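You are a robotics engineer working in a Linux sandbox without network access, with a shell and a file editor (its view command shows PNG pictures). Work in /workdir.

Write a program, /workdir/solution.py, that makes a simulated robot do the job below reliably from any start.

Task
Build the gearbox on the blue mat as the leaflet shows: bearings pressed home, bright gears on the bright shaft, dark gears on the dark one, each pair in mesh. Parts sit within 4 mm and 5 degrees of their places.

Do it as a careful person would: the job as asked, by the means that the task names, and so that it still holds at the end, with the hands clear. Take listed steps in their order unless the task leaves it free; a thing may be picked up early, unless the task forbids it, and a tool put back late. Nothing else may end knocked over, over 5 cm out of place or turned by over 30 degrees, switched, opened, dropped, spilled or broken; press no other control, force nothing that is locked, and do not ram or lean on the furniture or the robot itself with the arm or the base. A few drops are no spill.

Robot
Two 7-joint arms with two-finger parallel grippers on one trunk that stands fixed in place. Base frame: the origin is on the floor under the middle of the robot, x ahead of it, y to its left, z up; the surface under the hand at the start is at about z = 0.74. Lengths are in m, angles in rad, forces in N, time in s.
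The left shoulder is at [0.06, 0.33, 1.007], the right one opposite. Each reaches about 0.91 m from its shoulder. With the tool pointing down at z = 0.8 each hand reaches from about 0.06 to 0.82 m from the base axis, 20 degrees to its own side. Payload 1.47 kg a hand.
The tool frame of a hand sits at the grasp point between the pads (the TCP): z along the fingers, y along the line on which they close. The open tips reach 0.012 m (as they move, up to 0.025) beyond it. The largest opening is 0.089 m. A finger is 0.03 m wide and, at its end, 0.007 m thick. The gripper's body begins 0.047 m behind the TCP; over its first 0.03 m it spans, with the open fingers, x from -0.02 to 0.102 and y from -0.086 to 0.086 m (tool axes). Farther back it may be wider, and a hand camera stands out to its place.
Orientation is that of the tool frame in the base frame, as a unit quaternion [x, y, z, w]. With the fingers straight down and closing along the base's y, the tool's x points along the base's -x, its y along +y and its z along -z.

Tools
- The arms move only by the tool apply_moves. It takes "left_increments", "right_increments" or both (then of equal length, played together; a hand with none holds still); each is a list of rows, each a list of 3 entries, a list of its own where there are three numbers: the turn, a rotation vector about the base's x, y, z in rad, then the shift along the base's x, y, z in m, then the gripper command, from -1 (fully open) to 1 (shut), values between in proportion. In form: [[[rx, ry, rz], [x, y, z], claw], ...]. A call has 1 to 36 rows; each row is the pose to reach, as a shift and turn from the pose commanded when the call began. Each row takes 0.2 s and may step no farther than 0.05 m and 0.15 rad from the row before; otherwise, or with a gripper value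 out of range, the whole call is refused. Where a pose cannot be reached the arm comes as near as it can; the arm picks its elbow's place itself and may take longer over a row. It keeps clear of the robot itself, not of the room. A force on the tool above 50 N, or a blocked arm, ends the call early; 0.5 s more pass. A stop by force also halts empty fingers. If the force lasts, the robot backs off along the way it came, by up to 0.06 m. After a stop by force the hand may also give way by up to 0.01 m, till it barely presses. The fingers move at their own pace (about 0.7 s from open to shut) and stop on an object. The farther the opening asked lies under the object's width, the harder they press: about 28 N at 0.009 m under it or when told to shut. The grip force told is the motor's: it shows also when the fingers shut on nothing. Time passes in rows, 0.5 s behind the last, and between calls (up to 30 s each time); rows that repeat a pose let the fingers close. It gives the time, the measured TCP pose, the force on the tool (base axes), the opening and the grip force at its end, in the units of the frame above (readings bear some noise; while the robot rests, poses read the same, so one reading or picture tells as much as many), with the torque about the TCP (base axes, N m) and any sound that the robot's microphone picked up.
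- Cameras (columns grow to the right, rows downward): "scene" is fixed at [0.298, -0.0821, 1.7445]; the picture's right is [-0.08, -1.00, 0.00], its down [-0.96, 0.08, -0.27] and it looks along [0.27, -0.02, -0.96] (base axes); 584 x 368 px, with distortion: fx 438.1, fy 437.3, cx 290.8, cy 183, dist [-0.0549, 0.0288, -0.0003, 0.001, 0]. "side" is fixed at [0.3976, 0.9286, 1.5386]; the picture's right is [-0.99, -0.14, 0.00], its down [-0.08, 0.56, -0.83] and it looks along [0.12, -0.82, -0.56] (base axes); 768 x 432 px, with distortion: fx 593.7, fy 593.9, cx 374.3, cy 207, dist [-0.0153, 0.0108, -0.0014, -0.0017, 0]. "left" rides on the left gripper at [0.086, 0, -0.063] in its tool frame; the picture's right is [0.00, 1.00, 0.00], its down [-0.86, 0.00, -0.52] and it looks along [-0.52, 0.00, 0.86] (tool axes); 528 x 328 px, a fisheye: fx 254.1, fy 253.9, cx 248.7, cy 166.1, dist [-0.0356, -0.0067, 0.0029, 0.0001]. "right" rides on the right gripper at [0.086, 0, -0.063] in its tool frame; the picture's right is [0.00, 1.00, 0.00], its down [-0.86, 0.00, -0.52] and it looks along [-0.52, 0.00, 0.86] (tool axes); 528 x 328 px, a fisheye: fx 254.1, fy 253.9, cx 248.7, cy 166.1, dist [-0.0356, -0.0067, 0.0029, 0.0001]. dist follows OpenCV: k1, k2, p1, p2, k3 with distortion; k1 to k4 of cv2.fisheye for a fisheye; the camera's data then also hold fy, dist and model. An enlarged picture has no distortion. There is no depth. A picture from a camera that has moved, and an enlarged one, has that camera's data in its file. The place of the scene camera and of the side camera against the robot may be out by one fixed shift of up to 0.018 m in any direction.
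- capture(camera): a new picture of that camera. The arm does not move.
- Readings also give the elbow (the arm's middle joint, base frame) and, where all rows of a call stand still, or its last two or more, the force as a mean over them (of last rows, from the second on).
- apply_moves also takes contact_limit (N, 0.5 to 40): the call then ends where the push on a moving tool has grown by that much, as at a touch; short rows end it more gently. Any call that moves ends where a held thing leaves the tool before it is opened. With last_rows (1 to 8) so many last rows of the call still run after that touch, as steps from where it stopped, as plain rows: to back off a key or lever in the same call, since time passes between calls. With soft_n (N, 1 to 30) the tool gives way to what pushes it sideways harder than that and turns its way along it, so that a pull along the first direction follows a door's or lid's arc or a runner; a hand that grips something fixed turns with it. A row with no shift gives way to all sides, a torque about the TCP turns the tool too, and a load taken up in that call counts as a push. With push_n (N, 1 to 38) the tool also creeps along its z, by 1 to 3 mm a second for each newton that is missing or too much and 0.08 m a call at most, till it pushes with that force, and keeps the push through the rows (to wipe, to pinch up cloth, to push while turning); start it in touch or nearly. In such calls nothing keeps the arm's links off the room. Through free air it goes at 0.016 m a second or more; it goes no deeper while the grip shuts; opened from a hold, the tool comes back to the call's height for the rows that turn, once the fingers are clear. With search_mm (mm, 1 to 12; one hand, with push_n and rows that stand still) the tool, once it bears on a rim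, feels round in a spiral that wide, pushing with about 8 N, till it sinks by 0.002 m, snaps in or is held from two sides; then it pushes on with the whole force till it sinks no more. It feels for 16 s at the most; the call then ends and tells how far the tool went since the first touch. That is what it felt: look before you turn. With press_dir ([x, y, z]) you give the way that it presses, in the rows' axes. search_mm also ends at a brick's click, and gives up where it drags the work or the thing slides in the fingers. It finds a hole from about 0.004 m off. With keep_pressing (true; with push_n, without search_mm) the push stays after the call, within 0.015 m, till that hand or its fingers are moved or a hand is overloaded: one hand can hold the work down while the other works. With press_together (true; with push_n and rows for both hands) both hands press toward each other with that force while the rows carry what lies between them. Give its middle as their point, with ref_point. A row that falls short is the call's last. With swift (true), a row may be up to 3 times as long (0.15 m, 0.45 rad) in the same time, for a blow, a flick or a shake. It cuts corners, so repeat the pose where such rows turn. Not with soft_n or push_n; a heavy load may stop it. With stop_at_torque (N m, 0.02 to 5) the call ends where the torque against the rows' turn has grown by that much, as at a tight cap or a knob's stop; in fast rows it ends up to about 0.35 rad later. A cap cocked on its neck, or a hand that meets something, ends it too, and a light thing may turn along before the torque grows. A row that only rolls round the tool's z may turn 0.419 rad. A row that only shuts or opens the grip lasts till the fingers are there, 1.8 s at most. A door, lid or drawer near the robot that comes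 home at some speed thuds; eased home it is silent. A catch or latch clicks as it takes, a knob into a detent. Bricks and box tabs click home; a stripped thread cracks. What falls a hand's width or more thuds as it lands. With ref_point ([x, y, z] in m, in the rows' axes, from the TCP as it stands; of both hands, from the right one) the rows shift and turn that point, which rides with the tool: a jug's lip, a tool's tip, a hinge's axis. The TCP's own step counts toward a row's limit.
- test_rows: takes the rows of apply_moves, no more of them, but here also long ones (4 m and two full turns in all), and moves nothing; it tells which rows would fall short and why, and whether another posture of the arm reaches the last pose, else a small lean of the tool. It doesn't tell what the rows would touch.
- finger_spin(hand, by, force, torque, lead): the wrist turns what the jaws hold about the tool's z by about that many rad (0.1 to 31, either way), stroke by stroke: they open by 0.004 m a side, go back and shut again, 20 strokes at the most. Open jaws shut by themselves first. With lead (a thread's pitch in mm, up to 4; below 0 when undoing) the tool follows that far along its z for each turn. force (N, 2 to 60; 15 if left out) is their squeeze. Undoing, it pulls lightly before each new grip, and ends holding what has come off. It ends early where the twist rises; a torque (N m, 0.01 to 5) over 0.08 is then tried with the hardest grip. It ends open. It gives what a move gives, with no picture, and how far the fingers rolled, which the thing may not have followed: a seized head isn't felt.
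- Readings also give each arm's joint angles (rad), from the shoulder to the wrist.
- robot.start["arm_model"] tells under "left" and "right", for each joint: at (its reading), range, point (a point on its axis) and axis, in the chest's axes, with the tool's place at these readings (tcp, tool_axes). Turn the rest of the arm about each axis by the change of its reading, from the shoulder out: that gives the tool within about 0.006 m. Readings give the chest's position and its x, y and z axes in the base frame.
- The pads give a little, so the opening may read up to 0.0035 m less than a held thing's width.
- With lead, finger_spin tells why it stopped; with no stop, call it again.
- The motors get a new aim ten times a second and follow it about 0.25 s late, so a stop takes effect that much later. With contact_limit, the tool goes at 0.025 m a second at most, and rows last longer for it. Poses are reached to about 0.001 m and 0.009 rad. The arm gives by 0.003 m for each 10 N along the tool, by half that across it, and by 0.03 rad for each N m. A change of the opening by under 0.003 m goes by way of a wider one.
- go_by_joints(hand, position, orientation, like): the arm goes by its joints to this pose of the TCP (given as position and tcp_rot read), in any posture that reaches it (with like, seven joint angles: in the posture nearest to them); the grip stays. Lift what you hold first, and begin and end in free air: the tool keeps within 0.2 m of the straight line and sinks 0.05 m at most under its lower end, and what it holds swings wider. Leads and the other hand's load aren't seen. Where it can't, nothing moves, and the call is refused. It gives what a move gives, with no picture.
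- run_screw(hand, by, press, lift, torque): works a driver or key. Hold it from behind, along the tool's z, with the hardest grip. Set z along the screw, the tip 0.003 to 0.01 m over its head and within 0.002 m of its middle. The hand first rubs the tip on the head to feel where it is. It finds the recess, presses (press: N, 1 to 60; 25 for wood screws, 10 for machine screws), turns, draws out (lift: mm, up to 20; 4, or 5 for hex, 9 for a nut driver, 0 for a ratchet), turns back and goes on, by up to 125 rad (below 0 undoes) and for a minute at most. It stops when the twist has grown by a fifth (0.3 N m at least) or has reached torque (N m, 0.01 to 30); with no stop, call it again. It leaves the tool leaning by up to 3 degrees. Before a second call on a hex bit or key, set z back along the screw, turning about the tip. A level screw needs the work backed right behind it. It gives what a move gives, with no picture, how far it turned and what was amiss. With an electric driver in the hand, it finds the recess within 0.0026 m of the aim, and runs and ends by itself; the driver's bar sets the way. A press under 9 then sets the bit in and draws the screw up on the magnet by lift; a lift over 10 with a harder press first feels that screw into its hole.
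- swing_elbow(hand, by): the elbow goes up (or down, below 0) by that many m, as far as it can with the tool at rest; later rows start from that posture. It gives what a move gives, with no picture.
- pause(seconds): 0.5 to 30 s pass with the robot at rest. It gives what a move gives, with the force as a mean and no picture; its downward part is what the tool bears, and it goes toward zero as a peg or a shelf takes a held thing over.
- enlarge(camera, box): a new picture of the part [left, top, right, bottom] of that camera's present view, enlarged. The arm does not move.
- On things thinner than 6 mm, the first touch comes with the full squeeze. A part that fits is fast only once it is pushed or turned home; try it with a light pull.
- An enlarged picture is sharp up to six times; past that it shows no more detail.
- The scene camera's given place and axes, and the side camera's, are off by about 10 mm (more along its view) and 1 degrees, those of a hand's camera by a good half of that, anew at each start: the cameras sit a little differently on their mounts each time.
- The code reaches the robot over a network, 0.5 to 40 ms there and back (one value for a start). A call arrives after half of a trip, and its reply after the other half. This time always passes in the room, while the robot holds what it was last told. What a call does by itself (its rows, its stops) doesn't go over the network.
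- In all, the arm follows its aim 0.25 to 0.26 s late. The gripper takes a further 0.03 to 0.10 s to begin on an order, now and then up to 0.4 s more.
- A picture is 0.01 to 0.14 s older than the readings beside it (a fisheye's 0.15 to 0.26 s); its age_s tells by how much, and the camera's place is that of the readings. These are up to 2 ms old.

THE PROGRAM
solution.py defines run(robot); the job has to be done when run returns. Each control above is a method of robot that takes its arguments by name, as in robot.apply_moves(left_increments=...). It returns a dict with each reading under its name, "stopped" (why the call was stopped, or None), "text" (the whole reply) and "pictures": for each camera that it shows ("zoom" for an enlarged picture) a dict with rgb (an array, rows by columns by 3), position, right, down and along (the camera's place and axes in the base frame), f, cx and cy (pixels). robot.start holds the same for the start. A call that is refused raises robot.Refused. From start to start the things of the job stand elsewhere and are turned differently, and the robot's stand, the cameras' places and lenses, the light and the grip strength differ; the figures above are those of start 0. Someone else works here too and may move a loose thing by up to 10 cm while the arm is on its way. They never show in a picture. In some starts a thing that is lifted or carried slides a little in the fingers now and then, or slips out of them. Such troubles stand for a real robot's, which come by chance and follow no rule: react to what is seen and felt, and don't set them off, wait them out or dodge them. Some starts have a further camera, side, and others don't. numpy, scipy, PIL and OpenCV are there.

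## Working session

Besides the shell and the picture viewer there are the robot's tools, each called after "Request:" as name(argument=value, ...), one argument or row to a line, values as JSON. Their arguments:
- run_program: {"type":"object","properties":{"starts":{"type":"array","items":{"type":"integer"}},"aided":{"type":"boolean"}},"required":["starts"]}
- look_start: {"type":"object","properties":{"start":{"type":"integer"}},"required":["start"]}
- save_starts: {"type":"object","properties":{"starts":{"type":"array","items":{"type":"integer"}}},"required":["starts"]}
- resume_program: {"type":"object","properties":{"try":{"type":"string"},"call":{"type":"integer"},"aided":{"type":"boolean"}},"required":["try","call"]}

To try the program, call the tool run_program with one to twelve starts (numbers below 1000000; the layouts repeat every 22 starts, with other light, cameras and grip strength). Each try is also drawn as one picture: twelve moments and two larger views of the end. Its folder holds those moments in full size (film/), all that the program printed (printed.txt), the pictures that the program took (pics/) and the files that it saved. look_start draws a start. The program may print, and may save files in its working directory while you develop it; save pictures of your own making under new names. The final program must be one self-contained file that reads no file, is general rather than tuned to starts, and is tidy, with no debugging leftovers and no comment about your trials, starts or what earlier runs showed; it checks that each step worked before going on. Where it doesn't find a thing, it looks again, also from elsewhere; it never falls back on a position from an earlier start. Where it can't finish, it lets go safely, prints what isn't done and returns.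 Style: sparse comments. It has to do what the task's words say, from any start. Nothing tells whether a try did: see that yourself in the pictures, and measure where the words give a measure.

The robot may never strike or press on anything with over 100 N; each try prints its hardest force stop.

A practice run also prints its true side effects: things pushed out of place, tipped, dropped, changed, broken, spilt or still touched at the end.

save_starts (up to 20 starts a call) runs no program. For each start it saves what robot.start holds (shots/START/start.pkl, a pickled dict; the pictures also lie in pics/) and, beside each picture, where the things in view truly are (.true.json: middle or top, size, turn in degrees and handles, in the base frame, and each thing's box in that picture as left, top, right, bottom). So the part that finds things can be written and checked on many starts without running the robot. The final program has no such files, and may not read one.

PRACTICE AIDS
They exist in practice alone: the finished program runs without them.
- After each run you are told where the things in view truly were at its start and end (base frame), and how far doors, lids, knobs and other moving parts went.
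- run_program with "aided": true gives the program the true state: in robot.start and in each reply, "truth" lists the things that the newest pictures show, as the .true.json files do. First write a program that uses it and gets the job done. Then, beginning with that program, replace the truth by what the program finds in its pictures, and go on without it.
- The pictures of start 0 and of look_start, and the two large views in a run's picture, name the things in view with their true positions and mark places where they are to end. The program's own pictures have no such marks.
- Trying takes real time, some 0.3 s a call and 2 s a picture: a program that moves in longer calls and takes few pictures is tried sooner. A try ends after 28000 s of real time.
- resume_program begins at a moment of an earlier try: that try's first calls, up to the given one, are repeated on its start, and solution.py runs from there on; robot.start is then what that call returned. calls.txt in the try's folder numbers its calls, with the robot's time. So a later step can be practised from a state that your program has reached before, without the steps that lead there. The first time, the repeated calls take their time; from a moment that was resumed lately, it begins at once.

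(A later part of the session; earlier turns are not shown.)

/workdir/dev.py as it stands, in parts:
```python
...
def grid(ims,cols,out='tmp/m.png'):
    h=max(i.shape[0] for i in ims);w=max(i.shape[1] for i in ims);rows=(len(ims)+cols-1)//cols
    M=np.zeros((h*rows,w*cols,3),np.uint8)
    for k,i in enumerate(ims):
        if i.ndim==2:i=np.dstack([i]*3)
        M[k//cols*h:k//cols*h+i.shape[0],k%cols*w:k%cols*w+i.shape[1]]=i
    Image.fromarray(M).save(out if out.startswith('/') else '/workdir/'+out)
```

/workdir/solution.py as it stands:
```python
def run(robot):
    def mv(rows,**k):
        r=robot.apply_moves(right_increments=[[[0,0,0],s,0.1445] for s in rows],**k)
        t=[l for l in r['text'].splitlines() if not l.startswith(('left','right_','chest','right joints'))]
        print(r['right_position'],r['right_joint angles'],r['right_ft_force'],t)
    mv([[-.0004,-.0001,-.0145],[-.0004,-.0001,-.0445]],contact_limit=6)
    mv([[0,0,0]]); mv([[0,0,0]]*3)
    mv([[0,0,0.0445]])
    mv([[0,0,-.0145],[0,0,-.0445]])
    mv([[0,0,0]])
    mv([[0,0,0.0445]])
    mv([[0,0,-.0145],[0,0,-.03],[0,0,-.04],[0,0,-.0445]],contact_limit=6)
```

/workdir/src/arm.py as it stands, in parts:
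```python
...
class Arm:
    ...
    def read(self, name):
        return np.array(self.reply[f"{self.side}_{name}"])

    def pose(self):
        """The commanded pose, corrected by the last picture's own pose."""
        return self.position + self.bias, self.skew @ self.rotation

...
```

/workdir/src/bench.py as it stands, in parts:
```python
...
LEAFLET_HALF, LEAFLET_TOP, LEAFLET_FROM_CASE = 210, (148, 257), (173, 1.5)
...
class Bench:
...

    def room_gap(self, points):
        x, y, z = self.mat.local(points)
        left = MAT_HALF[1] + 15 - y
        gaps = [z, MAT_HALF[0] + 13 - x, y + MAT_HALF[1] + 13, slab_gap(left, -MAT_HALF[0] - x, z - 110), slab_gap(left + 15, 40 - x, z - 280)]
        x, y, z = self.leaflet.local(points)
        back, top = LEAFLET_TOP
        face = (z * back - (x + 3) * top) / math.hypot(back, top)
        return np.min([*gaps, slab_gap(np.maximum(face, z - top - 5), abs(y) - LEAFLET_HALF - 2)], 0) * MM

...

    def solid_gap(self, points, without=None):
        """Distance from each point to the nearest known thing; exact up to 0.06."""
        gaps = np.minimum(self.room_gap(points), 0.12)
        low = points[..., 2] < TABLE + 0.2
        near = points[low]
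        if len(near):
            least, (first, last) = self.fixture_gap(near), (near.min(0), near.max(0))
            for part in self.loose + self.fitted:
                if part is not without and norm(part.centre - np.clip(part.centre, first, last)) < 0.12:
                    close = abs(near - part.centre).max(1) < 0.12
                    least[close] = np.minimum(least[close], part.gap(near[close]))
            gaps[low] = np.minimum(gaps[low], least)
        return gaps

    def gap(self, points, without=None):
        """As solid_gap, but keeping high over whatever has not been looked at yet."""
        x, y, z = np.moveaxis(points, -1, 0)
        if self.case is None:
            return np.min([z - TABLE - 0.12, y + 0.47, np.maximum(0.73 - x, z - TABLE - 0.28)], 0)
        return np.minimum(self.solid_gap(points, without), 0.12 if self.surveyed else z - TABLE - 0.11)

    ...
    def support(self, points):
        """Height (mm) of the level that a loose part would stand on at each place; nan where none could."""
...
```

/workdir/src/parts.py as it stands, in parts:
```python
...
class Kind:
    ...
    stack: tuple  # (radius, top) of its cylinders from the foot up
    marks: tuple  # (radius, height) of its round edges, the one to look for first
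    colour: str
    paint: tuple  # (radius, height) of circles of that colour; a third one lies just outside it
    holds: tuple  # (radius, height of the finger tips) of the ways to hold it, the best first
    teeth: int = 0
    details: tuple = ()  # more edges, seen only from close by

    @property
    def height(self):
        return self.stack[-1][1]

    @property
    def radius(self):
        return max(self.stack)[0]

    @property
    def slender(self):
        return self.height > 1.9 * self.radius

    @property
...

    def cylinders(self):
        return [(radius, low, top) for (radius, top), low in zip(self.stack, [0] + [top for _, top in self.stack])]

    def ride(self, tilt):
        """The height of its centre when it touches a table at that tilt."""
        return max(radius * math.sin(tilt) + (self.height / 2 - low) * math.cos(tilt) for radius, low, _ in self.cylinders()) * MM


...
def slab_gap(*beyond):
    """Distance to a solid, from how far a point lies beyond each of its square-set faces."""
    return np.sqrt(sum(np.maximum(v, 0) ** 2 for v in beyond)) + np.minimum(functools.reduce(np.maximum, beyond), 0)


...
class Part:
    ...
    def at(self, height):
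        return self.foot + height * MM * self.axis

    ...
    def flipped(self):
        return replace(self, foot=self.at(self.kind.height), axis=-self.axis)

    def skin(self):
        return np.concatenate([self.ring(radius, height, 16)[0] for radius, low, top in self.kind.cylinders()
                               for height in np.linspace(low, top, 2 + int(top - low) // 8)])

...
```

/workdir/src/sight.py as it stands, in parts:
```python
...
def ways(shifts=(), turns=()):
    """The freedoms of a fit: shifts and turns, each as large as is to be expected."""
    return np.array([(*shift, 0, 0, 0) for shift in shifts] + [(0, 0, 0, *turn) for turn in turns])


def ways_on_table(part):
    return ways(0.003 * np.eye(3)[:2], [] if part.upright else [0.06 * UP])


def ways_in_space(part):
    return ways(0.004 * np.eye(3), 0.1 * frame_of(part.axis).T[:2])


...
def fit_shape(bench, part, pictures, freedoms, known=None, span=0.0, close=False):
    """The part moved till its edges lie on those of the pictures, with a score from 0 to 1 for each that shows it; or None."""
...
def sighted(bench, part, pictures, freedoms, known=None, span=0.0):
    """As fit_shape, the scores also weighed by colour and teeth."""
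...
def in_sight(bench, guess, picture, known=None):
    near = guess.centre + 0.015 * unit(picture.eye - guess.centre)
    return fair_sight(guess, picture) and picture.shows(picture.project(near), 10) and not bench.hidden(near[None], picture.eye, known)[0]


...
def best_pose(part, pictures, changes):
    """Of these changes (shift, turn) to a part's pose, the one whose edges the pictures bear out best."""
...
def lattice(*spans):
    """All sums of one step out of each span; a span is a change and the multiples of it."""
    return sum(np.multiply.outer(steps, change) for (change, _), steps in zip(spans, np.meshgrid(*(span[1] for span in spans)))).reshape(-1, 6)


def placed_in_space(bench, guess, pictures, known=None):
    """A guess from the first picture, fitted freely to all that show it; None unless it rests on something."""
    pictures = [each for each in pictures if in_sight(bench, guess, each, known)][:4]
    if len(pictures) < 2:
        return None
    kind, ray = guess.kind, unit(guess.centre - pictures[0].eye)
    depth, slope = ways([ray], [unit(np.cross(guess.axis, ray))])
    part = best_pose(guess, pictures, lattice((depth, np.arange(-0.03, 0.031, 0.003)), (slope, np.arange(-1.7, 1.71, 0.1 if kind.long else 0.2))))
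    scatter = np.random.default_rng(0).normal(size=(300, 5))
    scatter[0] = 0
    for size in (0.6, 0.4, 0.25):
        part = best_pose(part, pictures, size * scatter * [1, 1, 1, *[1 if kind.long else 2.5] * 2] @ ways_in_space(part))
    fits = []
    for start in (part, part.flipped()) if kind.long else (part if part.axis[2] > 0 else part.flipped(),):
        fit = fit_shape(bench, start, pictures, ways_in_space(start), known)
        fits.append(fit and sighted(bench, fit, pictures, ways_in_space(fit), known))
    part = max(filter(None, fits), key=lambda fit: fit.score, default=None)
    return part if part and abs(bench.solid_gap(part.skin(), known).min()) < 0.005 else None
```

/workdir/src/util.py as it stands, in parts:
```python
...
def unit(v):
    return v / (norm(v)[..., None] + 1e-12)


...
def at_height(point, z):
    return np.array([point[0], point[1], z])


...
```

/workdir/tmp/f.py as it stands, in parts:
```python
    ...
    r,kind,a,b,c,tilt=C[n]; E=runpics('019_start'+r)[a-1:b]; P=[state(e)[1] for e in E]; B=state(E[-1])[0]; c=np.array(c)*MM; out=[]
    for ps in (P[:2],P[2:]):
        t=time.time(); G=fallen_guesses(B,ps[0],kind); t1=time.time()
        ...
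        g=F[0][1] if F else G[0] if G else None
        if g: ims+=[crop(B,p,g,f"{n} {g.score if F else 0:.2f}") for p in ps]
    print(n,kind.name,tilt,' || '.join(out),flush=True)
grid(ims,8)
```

```bash
cd /workdir && python - <<'E'
p='/workdir/src/sight.py'; s=open(p).read()
a=s.index('def placed_in_space')
s=s[:a]+'''def free_fit(bench, guess, pictures, known):
    kind, ray = guess.kind, unit(guess.centre - pictures[0].eye)
    depth, along, slope = ways([ray, guess.axis], [unit(np.cross(guess.axis, ray))])
    part = best_pose(guess, pictures, lattice((depth, np.arange(-0.03, 0.031, 0.003)), (slope, np.arange(-1.7, 1.71, 0.1 if kind.long else 0.2))))
    scatter = np.random.default_rng(0).normal(size=(250, 5)) * [1, 1, 1, *[1 if kind.long else 2.5] * 2]
    scatter[0] = 0
    for size in (0.5, 0.35, 0.2):
        part = best_pose(part, pictures, size * scatter @ ways_in_space(part))
        if kind.long:
            part = best_pose(part, pictures, lattice((ways([part.axis])[0], np.arange(-0.024, 0.025, 0.0008))))
    part = fit_shape(bench, part if kind.long or part.axis[2] > 0 else part.flipped(), pictures, ways_in_space(part), known)
    return part and sighted(bench, part, pictures, ways_in_space(part), known)


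def level_fits(bench, part, pictures, known):
    """The part standing or lying on the level that it is nearest to."""
    tilt = 0 if part.upright else part.kind.lying_tilt
    axis = math.sin(tilt) * unit(part.axis * [1, 1, 0]) + math.cos(tilt) * UP
    for level in {0, np.nan_to_num(bench.support(part.centre[None])[0])}:
        centre = at_height(part.centre, bench.case.pose[2] + level * MM + part.kind.ride(tilt))
        if abs(centre[2] - part.centre[2]) < 0.006:
            guess = Part(part.kind, centre - axis * part.kind.height / 2 * MM, axis)
            yield sighted(bench, guess, pictures, ways_on_table(guess), known, 0.003)


def placed_in_space(bench, guess, pictures, known=None):
    """A rough guess fitted to all the pictures that show it; None unless it rests on something."""
    pictures = [each for each in pictures if in_sight(bench, guess, each, known)][:4]
    if len(pictures) < 2:
        return None
    fits = [free_fit(bench, start, pictures, known) for start in (guess, guess.flipped())[:1 + guess.kind.long]]
    free = max(filter(None, fits), key=lambda fit: fit.score, default=None)
    if free is None:
        return None
    fits = [(0.05 + fit.score, fit) for fit in level_fits(bench, free, pictures, known) if fit] + [(free.score, free)]
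    fits = [(score, fit) for score, fit in fits if abs(bench.solid_gap(fit.skin(), known).min()) < 0.005]
    return max(fits, key=lambda each: each[0])[1] if fits else None
'''
s=s.replace("depth, along, slope = ways([ray, guess.axis], [unit(np.cross(guess.axis, ray))])","depth, slope = ways([ray], [unit(np.cross(guess.axis, ray))])")
open(p,'w').write(s)
p='/workdir/src/parts.py'; s=open(p).read()
s=s.replace('''    def cylinders(self):''','''    @property
    def lying_tilt(self):
        return math.pi / 2 + (2.5 / (self.height - 23) if (9, 23) in self.stack else 0)

    def cylinders(self):''')
s=s.replace('''        return max(radius * math.sin(tilt) + (self.height / 2 - low) * math.cos(tilt) for radius, low, _ in self.cylinders()) * MM''',
'''        return max(radius * math.sin(tilt) + (self.height / 2 - end) * math.cos(tilt) for radius, *ends in self.cylinders() for end in ends) * MM''')
open(p,'w').write(s)
p='/workdir/src/bench.py'; s=open(p).read()
s=s.replace("def room_gap(self, points):","def room_gap(self, points, board=500):")
s=s.replace("slab_gap(np.maximum(face, z - top - 5), abs(y) - LEAFLET_HALF - 2)","slab_gap(np.max([face, -face - board, z - top - 5], 0), abs(y) - LEAFLET_HALF - 2)")
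s=s.replace('''    def solid_gap(self, points, without=None):
        """Distance from each point to the nearest known thing; exact up to 0.06."""
        gaps = np.minimum(self.room_gap(points), 0.12)''','''    def solid_gap(self, points, without=None, board=10):
        """Distance from each point to the nearest known thing, exact up to 0.06; board is the leaflet's thickness."""
        gaps = np.minimum(self.room_gap(points, board), 0.12)''')
s=s.replace('''but keeping high over whatever has not been looked at yet."""''','''but keeping out from behind the leaflet, and high over what has not been looked at."""''')
s=s.replace("np.minimum(self.solid_gap(points, without), 0.12 if","np.minimum(self.solid_gap(points, without, 500), 0.12 if")
open(p,'w').write(s)
p='/workdir/tmp/f.py'; s=open(p).read()
s=s.replace("for ps in (P[:2],P[2:]):","for ps in (P[:2],P[2:],P[1:]):").replace("for p in ps]\n    print","for p in ps[:1]]\n    print").replace("F[:3]","F[:2]").replace("grid(ims,8)","grid(ims,9)")
open(p,'w').write(s)
E
timeout 570 python tmp/f.py
```

```text
0 dark shaft 83 rk[0] 10+4s [0.29 e4.9 t91] [0.21 e20.2 t95] || rk[0] 4+5s [0.45 e0.9 t83] [0.45 e0.9 t83] || rk[0] 7+3s [0.43 e1.1 t84] [0.23 e2.7 t88]
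1 spindle 89 rk[0] 4+2s [0.14 e117.2 t143] [0.04 e99.2 t88] || rk[0, 1] 2+2s [0.49 e1.1 t90] [0.06 e80.6 t74] || rk[] 5+4s [0.53 e1.2 t89] [0.10 e116.0 t10]
2 dowel 90 rk[0] 2+2s [0.48 e0.9 t90] [0.04 e149.3 t66] || rk[0] 1+2s [0.33 e0.8 t90] [0.00 e69.1 t90] || rk[0] 2+0s [0.39 e0.8 t90]
3 collar 90 rk[0] 2+2s [0.62 e141.6 t12] [0.62 e1.6 t90] || rk[0] 2+2s [0.59 e1.3 t90] [0.03 e96.9 t58] || rk[1] 2+3s [0.60 e1.3 t90] [0.57 e141.6 t8]
4 spindle 94 rk[0] 8+6s [0.53 e0.7 t94] [0.06 e83.3 t94] || rk[0] 3+3s [0.57 e0.8 t94] [0.24 e1.1 t86] || rk[0] 6+4s [0.54 e0.9 t94] [0.22 e1.2 t87]
5 dowel 90 rk[0] 5+2s [0.50 e2.1 t88] [0.21 e58.7 t86] || rk[0] 2+1s [0.18 e7.8 t83] || rk[0] 5+2s [0.33 e1.0 t90]
6 spindle 94 rk[0] 5+5s [0.50 e1.2 t94] [0.18 e1.2 t94] || rk[0] 4+3s [0.52 e1.2 t94] [0.51 e1.2 t94] || rk[] 6+2s [0.46 e1.5 t94]
7 dowel 90 rk[0] 5+3s [0.45 e2.4 t80] [0.23 e228.3 t90] || rk[0] 3+1s [0.51 e1.8 t90] || rk[0] 3+1s [0.46 e1.8 t90]
8 bright shaft 92 rk[2] 15+4s [0.54 e2.4 t91] [0.33 e78.8 t26] || rk[0] 9+7s [0.11 e71.2 t22] [0.08 e27.4 t115] || rk[0, 2] 16+9s [0.39 e0.9 t94] [0.12 e26.5 t93]
9 shift drum 90 rk[0, 1] 11+8s [0.68 e0.5 t90] [0.43 e1.4 t90] || rk[0, 2] 11+2s [0.66 e0.5 t89] [0.66 e0.5 t89] || rk[0, 1] 8+5s [0.60 e0.5 t90] [0.13 e20.8 t137]
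10 dowel 90 rk[0] 3+2s [0.77 e169.6 t0] [0.44 e0.7 t90] || rk[0] 2+1s [0.47 e0.7 t90] [0.34 e98.9 t90] || rk[0] 4+2s [0.44 e0.7 t90]
11 dowel 90 rk[1] 4+2s [0.49 e151.9 t72] || rk[0] 5+3s [0.42 e0.7 t90] [0.23 e70.5 t25] || rk[] 6+1s 
12 bright red gear 0 rk[0] 2+1s [0.58 e0.3 t0] [0.00 e112.6 t0] || rk[0] 1+1s [0.66 e0.5 t0] [0.14 e89.5 t79] || rk[0, 1] 2+1s [0.63 e0.3 t0]
13 collar 0 rk[0] 4+3s [0.98 e1.0 t0] [0.00 e63.1 t0] || rk[0] 2+1s [0.96 e1.0 t0] || rk[0] 6+1s [0.97 e1.0 t0] [0.00 e73.7 t0]
```

```bash
cd /workdir && ls -la . src old tmp runs 2>/dev/null | head -150 && wc -l src/*.py && cat build.py hooks.py
```

```text
.:
total 72
drwxr-xr-x  9 agent agent 4096 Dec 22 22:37 .
drwxr-xr-x 22 root  root  4096 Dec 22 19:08 ..
-rw-r--r--  1 agent agent  540 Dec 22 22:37 build.py
-rw-r--r--  1 agent agent 2435 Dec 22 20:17 c1.py
-rw-r--r--  1 agent agent 1340 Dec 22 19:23 dev.py
-rw-r--r--  1 agent agent 3047 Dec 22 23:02 hooks.py
-rw-r--r--  1 agent agent 2298 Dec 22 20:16 mock.py
-rw-r--r--  1 agent agent 3331 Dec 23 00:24 off.py
drwxr-xr-x  4 agent agent 4096 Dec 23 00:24 old
drwxr-xr-x  2 agent agent 4096 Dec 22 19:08 pics
drwxr-xr-x 39 agent agent 4096 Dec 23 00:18 runs
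drwxr-xr-x 24 agent agent 4096 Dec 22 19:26 shots
-rw-r--r--  1 agent agent  593 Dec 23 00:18 solution.py
drwxr-xr-x  2 agent agent 4096 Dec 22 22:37 src
drwxr-xr-x  3 agent agent 4096 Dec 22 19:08 start0
drwxr-xr-x  2 agent agent 4096 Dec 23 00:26 tmp

old:
total 96
drwxr-xr-x 4 agent agent 4096 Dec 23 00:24 .
drwxr-xr-x 9 agent agent 4096 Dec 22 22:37 ..
-rw-r--r-- 1 agent agent 1297 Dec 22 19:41 armfit.py
-rw-r--r-- 1 agent agent 3892 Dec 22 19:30 ba.py
-rw-r--r-- 1 agent agent 1584 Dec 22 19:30 ba2.py
-rw-r--r-- 1 agent agent  996 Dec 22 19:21 e1.py
-rw-r--r-- 1 agent agent 1218 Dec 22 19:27 e2.py
-rw-r--r-- 1 agent agent 1820 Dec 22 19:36 e3.py
-rw-r--r-- 1 agent agent 1926 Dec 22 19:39 e4.py
-rw-r--r-- 1 agent agent 1262 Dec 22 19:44 e5.py
-rw-r--r-- 1 agent agent 2929 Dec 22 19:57 e6.py
-rw-r--r-- 1 agent agent 1133 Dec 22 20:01 e7.py
-rw-r--r-- 1 agent agent 1879 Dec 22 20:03 e8.py
-rw-r--r-- 1 agent agent 1987 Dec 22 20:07 e9.py
-rw-r--r-- 1 agent agent  841 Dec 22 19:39 kin0.py
-rw-r--r-- 1 agent agent 4244 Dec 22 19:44 lib0.py
-rw-r--r-- 1 agent agent 2768 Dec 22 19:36 lib1.py
-rw-r--r-- 1 agent agent 5341 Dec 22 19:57 lib2.py
-rw-r--r-- 1 agent agent 1882 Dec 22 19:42 meas1.py
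-rw-r--r-- 1 agent agent  542 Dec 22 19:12 mont.py
drwxr-xr-x 2 agent agent 4096 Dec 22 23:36 src_018
drwxr-xr-x 2 agent agent 4096 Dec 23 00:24 src_019

runs:
total 156
drwxr-xr-x 39 agent agent 4096 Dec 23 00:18 .
drwxr-xr-x  9 agent agent 4096 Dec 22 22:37 ..
drwxr-xr-x  4 agent agent 4096 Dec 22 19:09 001_start0
drwxr-xr-x  4 agent agent 4096 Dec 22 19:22 003_start0
drwxr-xr-x  4 agent agent 4096 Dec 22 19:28 005_start0
drwxr-xr-x  4 agent agent 4096 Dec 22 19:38 006_start0
drwxr-xr-x  4 agent agent 4096 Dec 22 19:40 007_start0
drwxr-xr-x  4 agent agent 4096 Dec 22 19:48 008_start0
drwxr-xr-x  4 agent agent 4096 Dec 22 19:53 009_start0
drwxr-xr-x  4 agent agent 4096 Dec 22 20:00 010_start0
drwxr-xr-x  4 agent agent 4096 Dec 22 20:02 011_start0
drwxr-xr-x  4 agent agent 4096 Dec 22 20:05 012_start0
drwxr-xr-x  4 agent agent 4096 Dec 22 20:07 013_start0
drwxr-xr-x  4 agent agent 4096 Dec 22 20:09 014_start0
drwxr-xr-x  4 agent agent 4096 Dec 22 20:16 015_start0
drwxr-xr-x  4 agent agent 4096 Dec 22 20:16 015_start1
drwxr-xr-x  4 agent agent 4096 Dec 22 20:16 015_start15
drwxr-xr-x  4 agent agent 4096 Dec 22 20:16 015_start9
drwxr-xr-x  4 agent agent 4096 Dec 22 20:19 016_start0
drwxr-xr-x  4 agent agent 4096 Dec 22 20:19 016_start1
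drwxr-xr-x  4 agent agent 4096 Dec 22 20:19 016_start14
drwxr-xr-x  4 agent agent 4096 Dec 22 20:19 016_start15
drwxr-xr-x  4 agent agent 4096 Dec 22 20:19 016_start29
drwxr-xr-x  4 agent agent 4096 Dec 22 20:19 016_start9
drwxr-xr-x  4 agent agent 4096 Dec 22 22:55 017_start0
drwxr-xr-x  4 agent agent 4096 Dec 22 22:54 017_start29
drwxr-xr-x  4 agent agent 4096 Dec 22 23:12 018_start0
drwxr-xr-x  4 agent agent 4096 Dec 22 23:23 018_start15
drwxr-xr-x  4 agent agent 4096 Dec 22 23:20 018_start2
drwxr-xr-x  4 agent agent 4096 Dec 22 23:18 018_start3
drwxr-xr-x  4 agent agent 4096 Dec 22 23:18 018_start5
drwxr-xr-x  4 agent agent 4096 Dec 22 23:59 019_start0
drwxr-xr-x  4 agent agent 4096 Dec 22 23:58 019_start14
drwxr-xr-x  4 agent agent 4096 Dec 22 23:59 019_start2
drwxr-xr-x  4 agent agent 4096 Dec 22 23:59 019_start5
drwxr-xr-x  4 agent agent 4096 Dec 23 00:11 020_start14
drwxr-xr-x  3 agent agent 4096 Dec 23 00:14 021_start14
drwxr-xr-x  3 agent agent 4096 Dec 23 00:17 022_start14
drwxr-xr-x  3 agent agent 4096 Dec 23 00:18 023_start14

src:
total 120
drwxr-xr-x 2 agent agent  4096 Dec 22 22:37 .
drwxr-xr-x 9 agent agent  4096 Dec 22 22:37 ..
-rw-r--r-- 1 agent agent 11894 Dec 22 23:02 arm.py
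-rw-r--r-- 1 agent agent  5693 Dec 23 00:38 bench.py
-rw-r--r-- 1 agent agent  7111 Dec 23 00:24 case.py
-rw-r--r-- 1 agent agent   364 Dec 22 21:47 head.py
-rw-r--r-- 1 agent agent 21369 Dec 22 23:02 job.py
-rw-r--r-- 1 agent agent  5005 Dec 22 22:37 kin.py
-rw-r--r-- 1 agent agent  8473 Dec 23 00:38 parts.py
-rw-r--r-- 1 agent agent  8140 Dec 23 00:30 picture.py
-rw-r--r-- 1 agent agent  5997 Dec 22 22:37 plan.py
-rw-r--r-- 1 agent agent 15861 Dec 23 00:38 sight.py
-rw-r--r-- 1 agent agent  1011 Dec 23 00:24 util.py

tmp:
total 7276
drwxr-xr-x 2 agent agent    4096 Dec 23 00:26 .
drwxr-xr-x 9 agent agent    4096 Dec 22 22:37 ..
-rw-r--r-- 1 agent agent     631 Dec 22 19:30 ba.pkl
-rw-r--r-- 1 agent agent     823 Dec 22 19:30 ba2.pkl
-rw-r--r-- 1 agent agent     338 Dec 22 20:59 cal0.pkl
-rw-r--r-- 1 agent agent     338 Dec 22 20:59 cal1.pkl
-rw-r--r-- 1 agent agent     338 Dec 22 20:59 cal14.pkl
-rw-r--r-- 1 agent agent     338 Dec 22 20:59 cal15.pkl
-rw-r--r-- 1 agent agent     338 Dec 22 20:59 cal29.pkl
-rw-r--r-- 1 agent agent     338 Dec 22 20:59 cal9.pkl
-rw-r--r-- 1 agent agent   12811 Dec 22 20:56 cent.pkl
-rw-r--r-- 1 agent agent    2100 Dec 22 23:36 drop.py
-rw-r--r-- 1 agent agent     421 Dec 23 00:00 dv.py
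-rw-r--r-- 1 agent agent    1513 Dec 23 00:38 f.py
-rw-r--r-- 1 agent agent    1105 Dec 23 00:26 fc.py
-rw-r--r-- 1 agent agent    1183 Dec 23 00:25 ft.py
-rw-r--r-- 1 agent agent    1662 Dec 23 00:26 ftrue.pkl
-rw-r--r-- 1 agent agent    1186 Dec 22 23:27 ld.py
-rw-r--r-- 1 agent agent 1045634 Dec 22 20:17 log.pkl
-rw-r--r-- 1 agent agent     371 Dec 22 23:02 log.txt
-rw-r--r-- 1 agent agent    2619 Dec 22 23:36 loose0.pkl
-rw-r--r-- 1 agent agent    2871 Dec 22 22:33 loose1.pkl
-rw-r--r-- 1 agent agent    2883 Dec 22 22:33 loose14.pkl
-rw-r--r-- 1 agent agent    2738 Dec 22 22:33 loose15.pkl
-rw-r--r-- 1 agent agent    2883 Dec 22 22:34 loose29.pkl
-rw-r--r-- 1 agent agent    3015 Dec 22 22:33 loose9.pkl
-rw-r--r-- 1 agent agent 1400049 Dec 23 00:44 m.png
-rw-r--r-- 1 agent agent  789384 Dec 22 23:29 m1.png
-rw-r--r-- 1 agent agent 1868922 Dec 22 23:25 m2.png
-rw-r--r-- 1 agent agent    1013 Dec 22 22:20 p.py
-rw-r--r-- 1 agent agent 1186535 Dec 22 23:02 pics.pkl
-rw-r--r-- 1 agent agent     853 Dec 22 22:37 pl.py
-rw-r--r-- 1 agent agent    1094 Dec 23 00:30 q.py
-rw-r--r-- 1 agent agent     180 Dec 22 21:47 rack0.pkl
-rw-r--r-- 1 agent agent     180 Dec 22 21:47 rack1.pkl
-rw-r--r-- 1 agent agent     180 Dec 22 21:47 rack14.pkl
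-rw-r--r-- 1 agent agent     180 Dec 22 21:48 rack15.pkl
-rw-r--r-- 1 agent agent     180 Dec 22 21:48 rack29.pkl
-rw-r--r-- 1 agent agent     180 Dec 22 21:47 rack9.pkl
-rw-r--r-- 1 agent agent    1029 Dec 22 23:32 rad.py
-rw-r--r-- 1 agent agent     804 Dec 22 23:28 rect.py
-rw-r--r-- 1 agent agent    1195 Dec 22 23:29 rect2.py
-rw-r--r-- 1 agent agent    1109 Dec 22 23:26 rf.py
-rw-r--r-- 1 agent agent  962156 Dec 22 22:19 rows.pkl
-rw-r--r-- 1 agent agent    1029 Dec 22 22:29 t.py
  221 src/arm.py
  108 src/bench.py
  141 src/case.py
   15 src/head.py
  414 src/job.py
   84 src/kin.py
  169 src/parts.py
  174 src/picture.py
  122 src/plan.py
  277 src/sight.py
   44 src/util.py
 1769 total
import sys,re
parts=[open(f'/workdir/src/{f}.py').read().strip('\n') for f in ('head','util','kin','picture','case','parts','bench','sight','arm','plan','job')]
s=parts[0]+'\n'+parts[1]+'\n\n\n'+'\n\n\n'.join(parts[2:])+'\n'
if 'final' in sys.argv: s=''.join(l for l in s.splitlines(True) if not l.lstrip().startswith('trace('))
else: s+='\n\n'+open('/workdir/hooks.py').read()+(open(sys.argv[1]).read() if sys.argv[1:] else '')
compile(s,'solution.py','exec'); open('/workdir/solution.py','w').write(s); print(len(s.splitlines()),'lines')
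import builtins, pickle, traceback
_log=open('log.txt','w'); _t0=time.time(); _S={'t':0,'n':0,'pics':0}
np.set_printoptions(precision=2,suppress=True,linewidth=250)
def _short(g): return g.kind.name.replace('bright','b').replace('dark','d').replace(' gear','').replace(' ','')+('' if g.upright else '~')
def _fmt(a):
    if isinstance(a,Part): return f"{_short(a)}@{(a.foot*1e3).round(1)}"+(f" s{a.score:.2f}x{len(a.sights)}" if a.sights else '')
    if isinstance(a,Bench): return ' '.join(f"{_short(g)}({g.centre[0]*1e3:.0f},{g.centre[1]*1e3:.0f}){g.score:.2f}{'' if g.sure else '?'}" for g in a.loose)
    if isinstance(a,Stroke): return f"[c{a.cost:.1f} yaw{math.atan2(-a.rotation[1,0],-a.rotation[0,0])%6.283:.2f} p{math.asin(-a.rotation[2,0]):.2f} o{a.opening*1e3:.0f} d{a.drop*1e3:.1f}]"
    if isinstance(a,Plan): return f"{a.arm.side} c{a.cost:.1f} {_fmt(a.pick)} {_fmt(a.place)} to {(a.target.foot*1e3).round()}"
    if isinstance(a,(float,np.floating)): return f"{a:.2f}"
    return str(a).replace('\n',' | ')
def trace(*a): builtins.print(f"{_S['t']:.0f}s #{_S['n']} p{_S['pics']}",*map(_fmt,a),file=_log,flush=True)
def print(*a): trace('PRINT',*a); builtins.print(*a)
class _Robot:
    def __init__(s,r): s._r=r; s.start=r.start; s.Refused=r.Refused
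    def __getattr__(s,name):
        f=getattr(s._r,name)
        def g(**k):
            r=f(**k); _S['n']+=1; _S['t']=r.get('time',_S['t'])
            if name in('capture','enlarge'): _S['pics']+=1
            _S['truth']=r.get('truth')
            h=[l for l in r.get('text','').splitlines() if l.startswith('heard')]
            if h or (r.get('stopped') and 'contact_limit' not in k): trace('  >',name,(r.get('stopped') or '')[:110],h)
            return r
        return g
_pic=Arm.picture
def _picture(s,*a,**k):
    p=_pic(s,*a,**k); b=s.bench
    pickle.dump(dict(jpg=cv2.imencode('.png',p.rgb)[1],position=p.place,right=p.axes[0],down=p.axes[1],along=p.axes[2],f=p.focus[0],fy=p.focus[1],cx=p.centre[0]+.5,cy=p.centre[1]+.5,model='fisheye' if p.fisheye is not None else None,dist=p.fisheye,
      opening=p.opening,arm=s.side,mount=s.camera.mount,grey=s.camera.grey,frames=[f and f.pose for f in(b.case,b.mat,b.leaflet,b.rack)],loose=[(g.kind.name,g.foot,g.axis,g.sights) for g in b.loose],fitted=[(g.kind.name,g.foot,g.axis,()) for g in b.fitted],held=s.held and (s.held.kind.name,s.held.foot,s.held.axis,()),n=_S['n'],truth=_S.get('truth')),_pk); _pk.flush()
    T=_S.get('truth'); T=T.get('things',T) if isinstance(T,dict) else T
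    if T and s.held:
        try:
            c=s.load().centre; t=min(T,key=lambda t:norm(t['centre']-c)); trace('  truth',t['name'],(t['centre']-c)@s.rotation*1e3,'tilt',t.get('tilt'))
        except Exception as e: trace('truth?',repr(e),str(T)[:300])
    return p
Arm.picture=_picture; _pk=open('pics.pkl','wb')
_run=run
def run(robot):
    try: _run(_Robot(robot))
    except Exception: trace('EXC',traceback.format_exc()); builtins.print(traceback.format_exc()[-600:])
    trace('END real',time.time()-_t0,'cpu',time.process_time())
```

```bash
cd /workdir && cat src/head.py src/util.py src/kin.py src/picture.py
```

```text
"""Builds the gearbox on the blue mat. Lengths are in m and angles in rad unless marked mm."""
import functools
import itertools
import math
import time
from dataclasses import dataclass, replace

import cv2
import numpy as np
from scipy import ndimage
from scipy.optimize import least_squares
from scipy.spatial.transform import Rotation

MM = 0.001
TABLE = 0.74
UP = np.array([0.0, 0.0, 1.0])
DOWN = np.diag([-1.0, 1.0, -1.0])


class Trouble(Exception):
    pass


def norm(v):
    return np.linalg.norm(v, axis=-1)


def unit(v):
    return v / (norm(v)[..., None] + 1e-12)


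def wrap(angle, period=2 * math.pi):
    return (angle + period / 2) % period - period / 2


def turn_of(rotvec):
    return Rotation.from_rotvec(rotvec).as_matrix()


def heading(angle):
    return np.stack([np.cos(angle), np.sin(angle), 0 * np.asarray(angle)], -1)


def around(count):
    return np.arange(count) * (2 * math.pi / count)


def at_height(point, z):
    return np.array([point[0], point[1], z])


def hand_rotation(yaw, pitch=0.0):
    """Fingers down, the hand camera looking along yaw; pitch leans the fingers that way."""
    return turn_of(np.multiply.outer(yaw, UP)) @ turn_of([0, -pitch, 0]) @ DOWN


def frame_of(axis):
    """A rotation that takes the vertical to axis."""
    return turn_of(unit(np.cross(UP, axis + [1e-9, 0, 0])) * math.acos(np.clip(axis[2], -1, 1)))
class Kinematics:
    """One arm's joints, from robot.start["arm_model"]; works on batches of postures."""

    def __init__(self, model, chest, chest_axes):
        self.at = np.array(model["at"])
        self.range = np.array(model["range"])
        self.axes = unit(np.array(model["axis"]) @ chest_axes)
        self.points = np.array(model["point"]) @ chest_axes + chest
        self.tcp = np.array(model["tcp"]) @ chest_axes + chest
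        self.tool = (np.array(model["tool_axes"]) @ chest_axes).T
        shoulder, elbow, wrist = self.points[[0, 3, 5]]
        z = self.tool[:, 2]
        self.upper, self.fore = norm(elbow - shoulder), norm(wrist - elbow)
        self.upper_bend = math.acos(abs(self.axes[2] @ unit(elbow - shoulder)))
        self.fore_bend = math.acos(abs(self.axes[4] @ unit(wrist - elbow)))
        self.hand = (self.tcp - wrist) @ z
        side = self.tcp - wrist - self.hand * z
        self.offset = norm(side)
        own = self._axes(wrist[None], z, unit(side)[None])[0][0]
        self.signs = np.sign((own * self.axes).sum(-1))
        self.zero = self._angles(self.axes, self.tool[:, 0])

    def _axes(self, wrist, z, radial):
        line = wrist - self.points[0]
        span = norm(line)[:, None]
        line = line / span
        cos_s = (self.upper ** 2 + span ** 2 - self.fore ** 2) / (2 * self.upper * span)
        cos_w = (self.fore ** 2 + span ** 2 - self.upper ** 2) / (2 * self.fore * span)
        at_shoulder = np.arccos(np.clip(cos_s, -1, 1)) + self.upper_bend
        at_wrist = np.arccos(np.clip(cos_w, -1, 1)) + self.fore_bend
        out, down = (line * radial).sum(-1, keepdims=True), (line @ z)[:, None]
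        ratio = np.cos(at_wrist) / np.hypot(out, down)
        pitch = np.arctan2(down, out) + np.arccos(np.clip(ratio, -1, 1))
        fore = np.cos(pitch) * radial + np.sin(pitch) * z
        below = unit(fore - (fore * line).sum(-1, keepdims=True) * line)
        upper = np.cos(at_shoulder) * line - np.sin(at_shoulder) * below
        one = np.ones_like(line)
        axes = [one * UP, unit(np.cross(UP, upper)), upper, np.cross(line, below), fore, np.cross(z, radial), one * z]
        possible = (span[:, 0] < self.upper + self.fore - 0.008) & (abs(ratio[:, 0]) < 0.995)
        return np.stack(axes, 1), possible

    @staticmethod
    def _angles(axes, tool_x):
        edge = np.ones_like(axes[..., :1, :])
        before = np.concatenate([edge * [1, 0, 0], axes[..., :-1, :]], -2)
        after = np.concatenate([axes[..., 1:, :], edge * tool_x], -2)
        return np.arctan2((np.cross(before, after) * axes).sum(-1), (before * after).sum(-1))

    def in_reach(self, positions, rotations):
        return norm(positions - self.hand * rotations[..., 2] - self.points[0]) < self.upper + self.fore + self.offset

    def postures(self, position, rotation, swings=np.arange(-1.0, 0.81, 0.1)):
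        """Elbow-up joint angles that reach a pose, and the wrist's swing for each."""
        z = rotation[:, 2]
        heading = position - self.hand * z - self.points[0]
        heading = math.atan2(heading[1], heading[0]) + swings
        radial = unit(np.cross(z, np.stack([-np.sin(heading), np.cos(heading), 0 * heading], -1)))
        axes, possible = self._axes(position - self.hand * z - self.offset * radial, z, radial)
        axes = axes[possible] * self.signs[:, None]
        axes = np.concatenate([axes, axes * np.array([1, -1, 1, 1, 1, 1, 1])[:, None]])
        middle = self.range.mean(1)
        joints = middle + wrap(self.at + self._angles(axes, rotation[:, 0]) - self.zero - middle)
        within = ((joints > self.range[:, 0] + 0.12) & (joints < self.range[:, 1] - 0.12)).all(1)
        return joints[within], np.tile(swings[possible], 2)[within]

    def forward(self, joints):
        """Tool positions and rotations, and the centres of the balls that cover the links."""
        turn, shift = np.tile(np.eye(3), (len(joints), 1, 1)), np.zeros((len(joints), 3))
        points, axes = [], []
        for axis, point, sign, angle in zip(self.axes, self.points, self.signs, (joints - self.at).T):
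            points.append(turn @ point + shift)
            axes.append(turn @ axis * sign)
            step = Rotation.from_rotvec(angle[:, None] * axis).as_matrix()
            shift = shift + np.einsum("nij,nj->ni", turn, point - step @ point)
            turn = turn @ step
        shoulder, elbow, wrist, flange = points[0], points[3], points[5], points[6]
        upper, hinge, fore, fork, z = axes[2:]
        balls = [shoulder + 0.19 * upper, elbow - 0.055 * hinge, elbow + 0.04 * hinge, wrist - 0.27 * fore,
                 wrist - 0.17 * fore, wrist - 0.09 * fore + 0.045 * fork, wrist - 0.04 * fore + 0.055 * fork,
                 wrist + 0.055 * fork, wrist - 0.015 * fork, flange - 0.1 * z, flange - 0.05 * z, flange]
        return turn @ self.tcp + shift, turn @ self.tool, np.stack(balls, 1)


LINK_RADII = np.array([0.065, 0.07, 0.065, 0.06, 0.052, 0.042, 0.042, 0.044, 0.05, 0.045, 0.045, 0.047])
CAMERA_PLACE = np.array([0.086, 0.0, -0.063])
CAMERA_AXES = np.array([[0.0, 1.0, 0.0], [-0.85592, 0.0, -0.51711], [-0.51711, 0.0, 0.85592]])


class Camera:
    """What is learnt about a hand camera: its mount's error (shift, turn) and how it shows grey."""

    def __init__(self):
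        self.mount, self.grey = np.zeros(6), np.ones(3)


class Picture:
    def __init__(self, data, camera, opening=0.0):
        self.rgb, self.camera, self.opening = data["rgb"], camera, opening
        self.place = np.array(data["position"])
        left, _, right = np.linalg.svd([data["right"], data["down"], data["along"]])
        self.axes = left @ right
        self.focus = np.array([data["f"], data.get("fy", data["f"])])
        self.centre = np.array([data["cx"], data["cy"]]) - 0.5
        self.fisheye = data["dist"] if data.get("model") == "fisheye" else None
        self.size = np.array(self.rgb.shape[1::-1])
        self.smooth = cv2.GaussianBlur(np.sqrt(self.rgb.astype(np.float32)), (0, 0), 0.8)

    def field(self):
        return edge_field(self.smooth)

    def crisp_field(self):
        return cv2.GaussianBlur(edge_field(self.smooth, True), (0, 0), 1.0)

    @property
    def eye(self):
        return self.place + self.camera.mount[:3] @ self.axes

    def tool(self):
        rotation = self.axes.T @ CAMERA_AXES
        return self.place - rotation @ CAMERA_PLACE, rotation

    def project(self, points):
        local = (points - self.eye) @ (self.axes.T @ turn_of(self.camera.mount[3:]))
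        flat, depth = local[..., :2], local[..., 2:]
        if self.fisheye is None:
            return flat / np.maximum(depth, 1e-3) * self.focus + self.centre
        angle = np.arctan2(norm(flat)[..., None], depth)
        bent = angle * (1 + sum(k * angle ** (2 * i + 2) for i, k in enumerate(self.fisheye)))
        return unit(flat) * bent * self.focus + self.centre

    def shows(self, pixels, border=3):
        return ((pixels > border) & (pixels < self.size - 1 - border)).all(-1)

    def past_fingers(self, points):
        position, rotation = self.tool()
        eye, local = (self.eye - position) @ rotation, (points - position) @ rotation
        clear = True
        for face in (0.015, -0.015):
            share = np.minimum((eye[0] - face) / np.maximum(eye[0] - local[..., :1], 1e-6), 1)
            x, y, z = np.moveaxis(eye + share * (local - eye), -1, 0)
            clear &= (x > 0.016) | (z > 0.028) | ((abs(y) < self.opening / 2) & (z > -0.04))
        return clear

    def sample(self, image, pixels):
        grid = pixels.astype(np.float32).reshape(-1, pixels.shape[-2], 2)
        values = cv2.remap(image, grid, None, cv2.INTER_LINEAR, borderMode=cv2.BORDER_REPLICATE)
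        return values.reshape(pixels.shape[:-1] + image.shape[2:])

    def normals(self, points, tangents):
        pixels = self.project(points)
        along = unit(self.project(points + 1e-4 * tangents) - pixels)
        return pixels, along[..., ::-1] * [1, -1]

    def nearest_edges(self, points, tangents, reach):
        """For each point the strongest edge within reach (pixels) across its tangent, and its normal."""
        pixels, normals = self.normals(points, tangents)
        steps = np.arange(-reach - 1, reach + 1.1, 0.5)
        strip = self.sample(self.smooth, pixels[:, None] + steps[:, None] * normals[:, None])
        slope = norm(ndimage.gaussian_filter1d(strip, 1.2, axis=1, order=1, mode="nearest"))
        peaks = (slope[:, 1:-1] > slope[:, :-2]) & (slope[:, 1:-1] >= slope[:, 2:])
        best = (peaks * slope[:, 1:-1] / (1 + (steps[1:-1] / reach * 2) ** 2)).argmax(1)
        before, top, after = (slope[np.arange(len(best)), best + i] for i in range(3))
        offsets = steps[best + 1] + 0.25 * (before - after) / np.minimum(before - 2 * top + after, -1e-9)
        found = peaks.any(1) & (top > 0.03) & self.shows(pixels, reach + 2)
        return pixels + offsets[:, None] * normals, normals, found

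    def edge_support(self, points, tangents, width=None, crisp=False):
        """For each point, from -1 to 1: how well there is an edge along its tangent, peaking within width if given."""
        pixels, normals = self.normals(points, tangents)
        support = (self.sample(self.crisp_field if crisp else self.field, pixels) * doubled(normals)).sum(-1)
        if width is None:
            return support
        stride = normals * np.maximum(width * self.focus[0] / norm(points - self.eye), 0.8)[..., None]
        colours = np.array([self.sample(self.smooth, pixels + step * stride) for step in np.arange(-2.5, 3)])
        slopes = (np.diff(colours, axis=0) ** 2).sum(-1)
        return support * np.maximum(slopes[2], 0.5 * slopes[1:4].max(0)) / (slopes.max(0) + 1e-6)

    def colour(self, points):
        return np.median(self.sample(self.smooth, self.project(points)), 0) / self.camera.grey

    def plan_edges(self, cells, crisp=False):
        """The edge field of the picture laid on a grid of points."""
        pixels = self.project(cells)
        return edge_field(self.sample(self.smooth, pixels), crisp) * self.shows(pixels)[..., None]

    def middle(self):
        ray = np.append((self.size / 2 - self.centre) / self.focus, 1) @ self.axes
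        return self.eye + ray * (TABLE - self.eye[2]) / ray[2]


def doubled(directions):
    x, y = directions[..., 0], directions[..., 1]
    return np.stack([x * x - y * y, 2 * x * y], -1)


def edge_field(image, crisp=False):
    """Edge directions as doubled angles, saturating at weak contrast; if crisp, without shading and shadows."""
    dx, dy = (cv2.Sobel(image, cv2.CV_32F, *order, scale=1 / 8) for order in ((1, 0), (0, 1)))
    xx, yy, xy = ((a * b) @ np.ones(3, np.float32) for a, b in ((dx, dx), (dy, dy), (dx, dy)))
    floor = 0.2 ** 2
    if crisp:
        slope = np.sqrt(xx + yy)
        ridge = np.maximum(slope - cv2.GaussianBlur(slope, (0, 0), 2.0), 0)
        floor = (0.06 * slope / (ridge + 1e-4)) ** 2 + 1e-6
    return np.dstack([xx - yy, 2 * xy]) / (xx + yy + floor)[..., None]


def match(field, points, tangents, step):
    """Mean edge support of a flat outline, for its origin at each cell of a plan's edge field."""
    cells = np.round(points[:, :2] / step).astype(int)
    half = abs(cells).max()
    kernel = np.zeros((2 * half + 1, 2 * half + 1, 2), np.float32)
    np.add.at(kernel, tuple((cells + half).T), doubled(tangents[:, :2] * [1, -1]) / len(points))
    return sum(cv2.filter2D(field[..., i], -1, kernel[..., i], borderType=cv2.BORDER_CONSTANT) for i in range(2))


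def square_grid(middle, span, step):
    offsets = np.arange(-span, span, step)
    return middle + np.stack(np.meshgrid(offsets, offsets, 0, indexing="ij"), -1)[:, :, 0]


def circle(centre, radius, count=32):
    angles = around(count)
    return centre + radius * heading(angles), heading(angles + math.pi / 2)


def segment(begin, end, count):
    return np.linspace(begin, end, count + 2)[1:-1], np.tile(unit(np.subtract(end, begin)), (count, 1))


def polygon(corners, spacing):
    corners = np.array(corners, float)
    return joined([segment(a, b, int(norm(b - a) / spacing)) for a, b in zip(corners, np.roll(corners, -1, 0))])


def joined(pieces):
    return tuple(np.concatenate(column) for column in zip(*pieces))


def fit_edges(pictures, outline, guess, spread, reaches):
    """Adjusts values so that outline(values, picture) -> points, tangents lies on the pictures' edges."""
    values = guess
    for reach in reaches:
        edges = [picture.nearest_edges(*outline(values, picture), reach) for picture in pictures]

        def misfit(trial):
            gaps = [((picture.project(outline(trial, picture)[0]) - pixels) * normals).sum(1)[found]
                    for picture, (pixels, normals, found) in zip(pictures, edges)]
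            return np.concatenate([softened(np.concatenate(gaps) / (0.15 * reach)), (trial - guess) / spread])

        values = least_squares(misfit, values, x_scale=spread, max_nfev=8).x
    return values


def softened(residuals):
    return np.sign(residuals) * np.sqrt(np.log1p(residuals ** 2))
```

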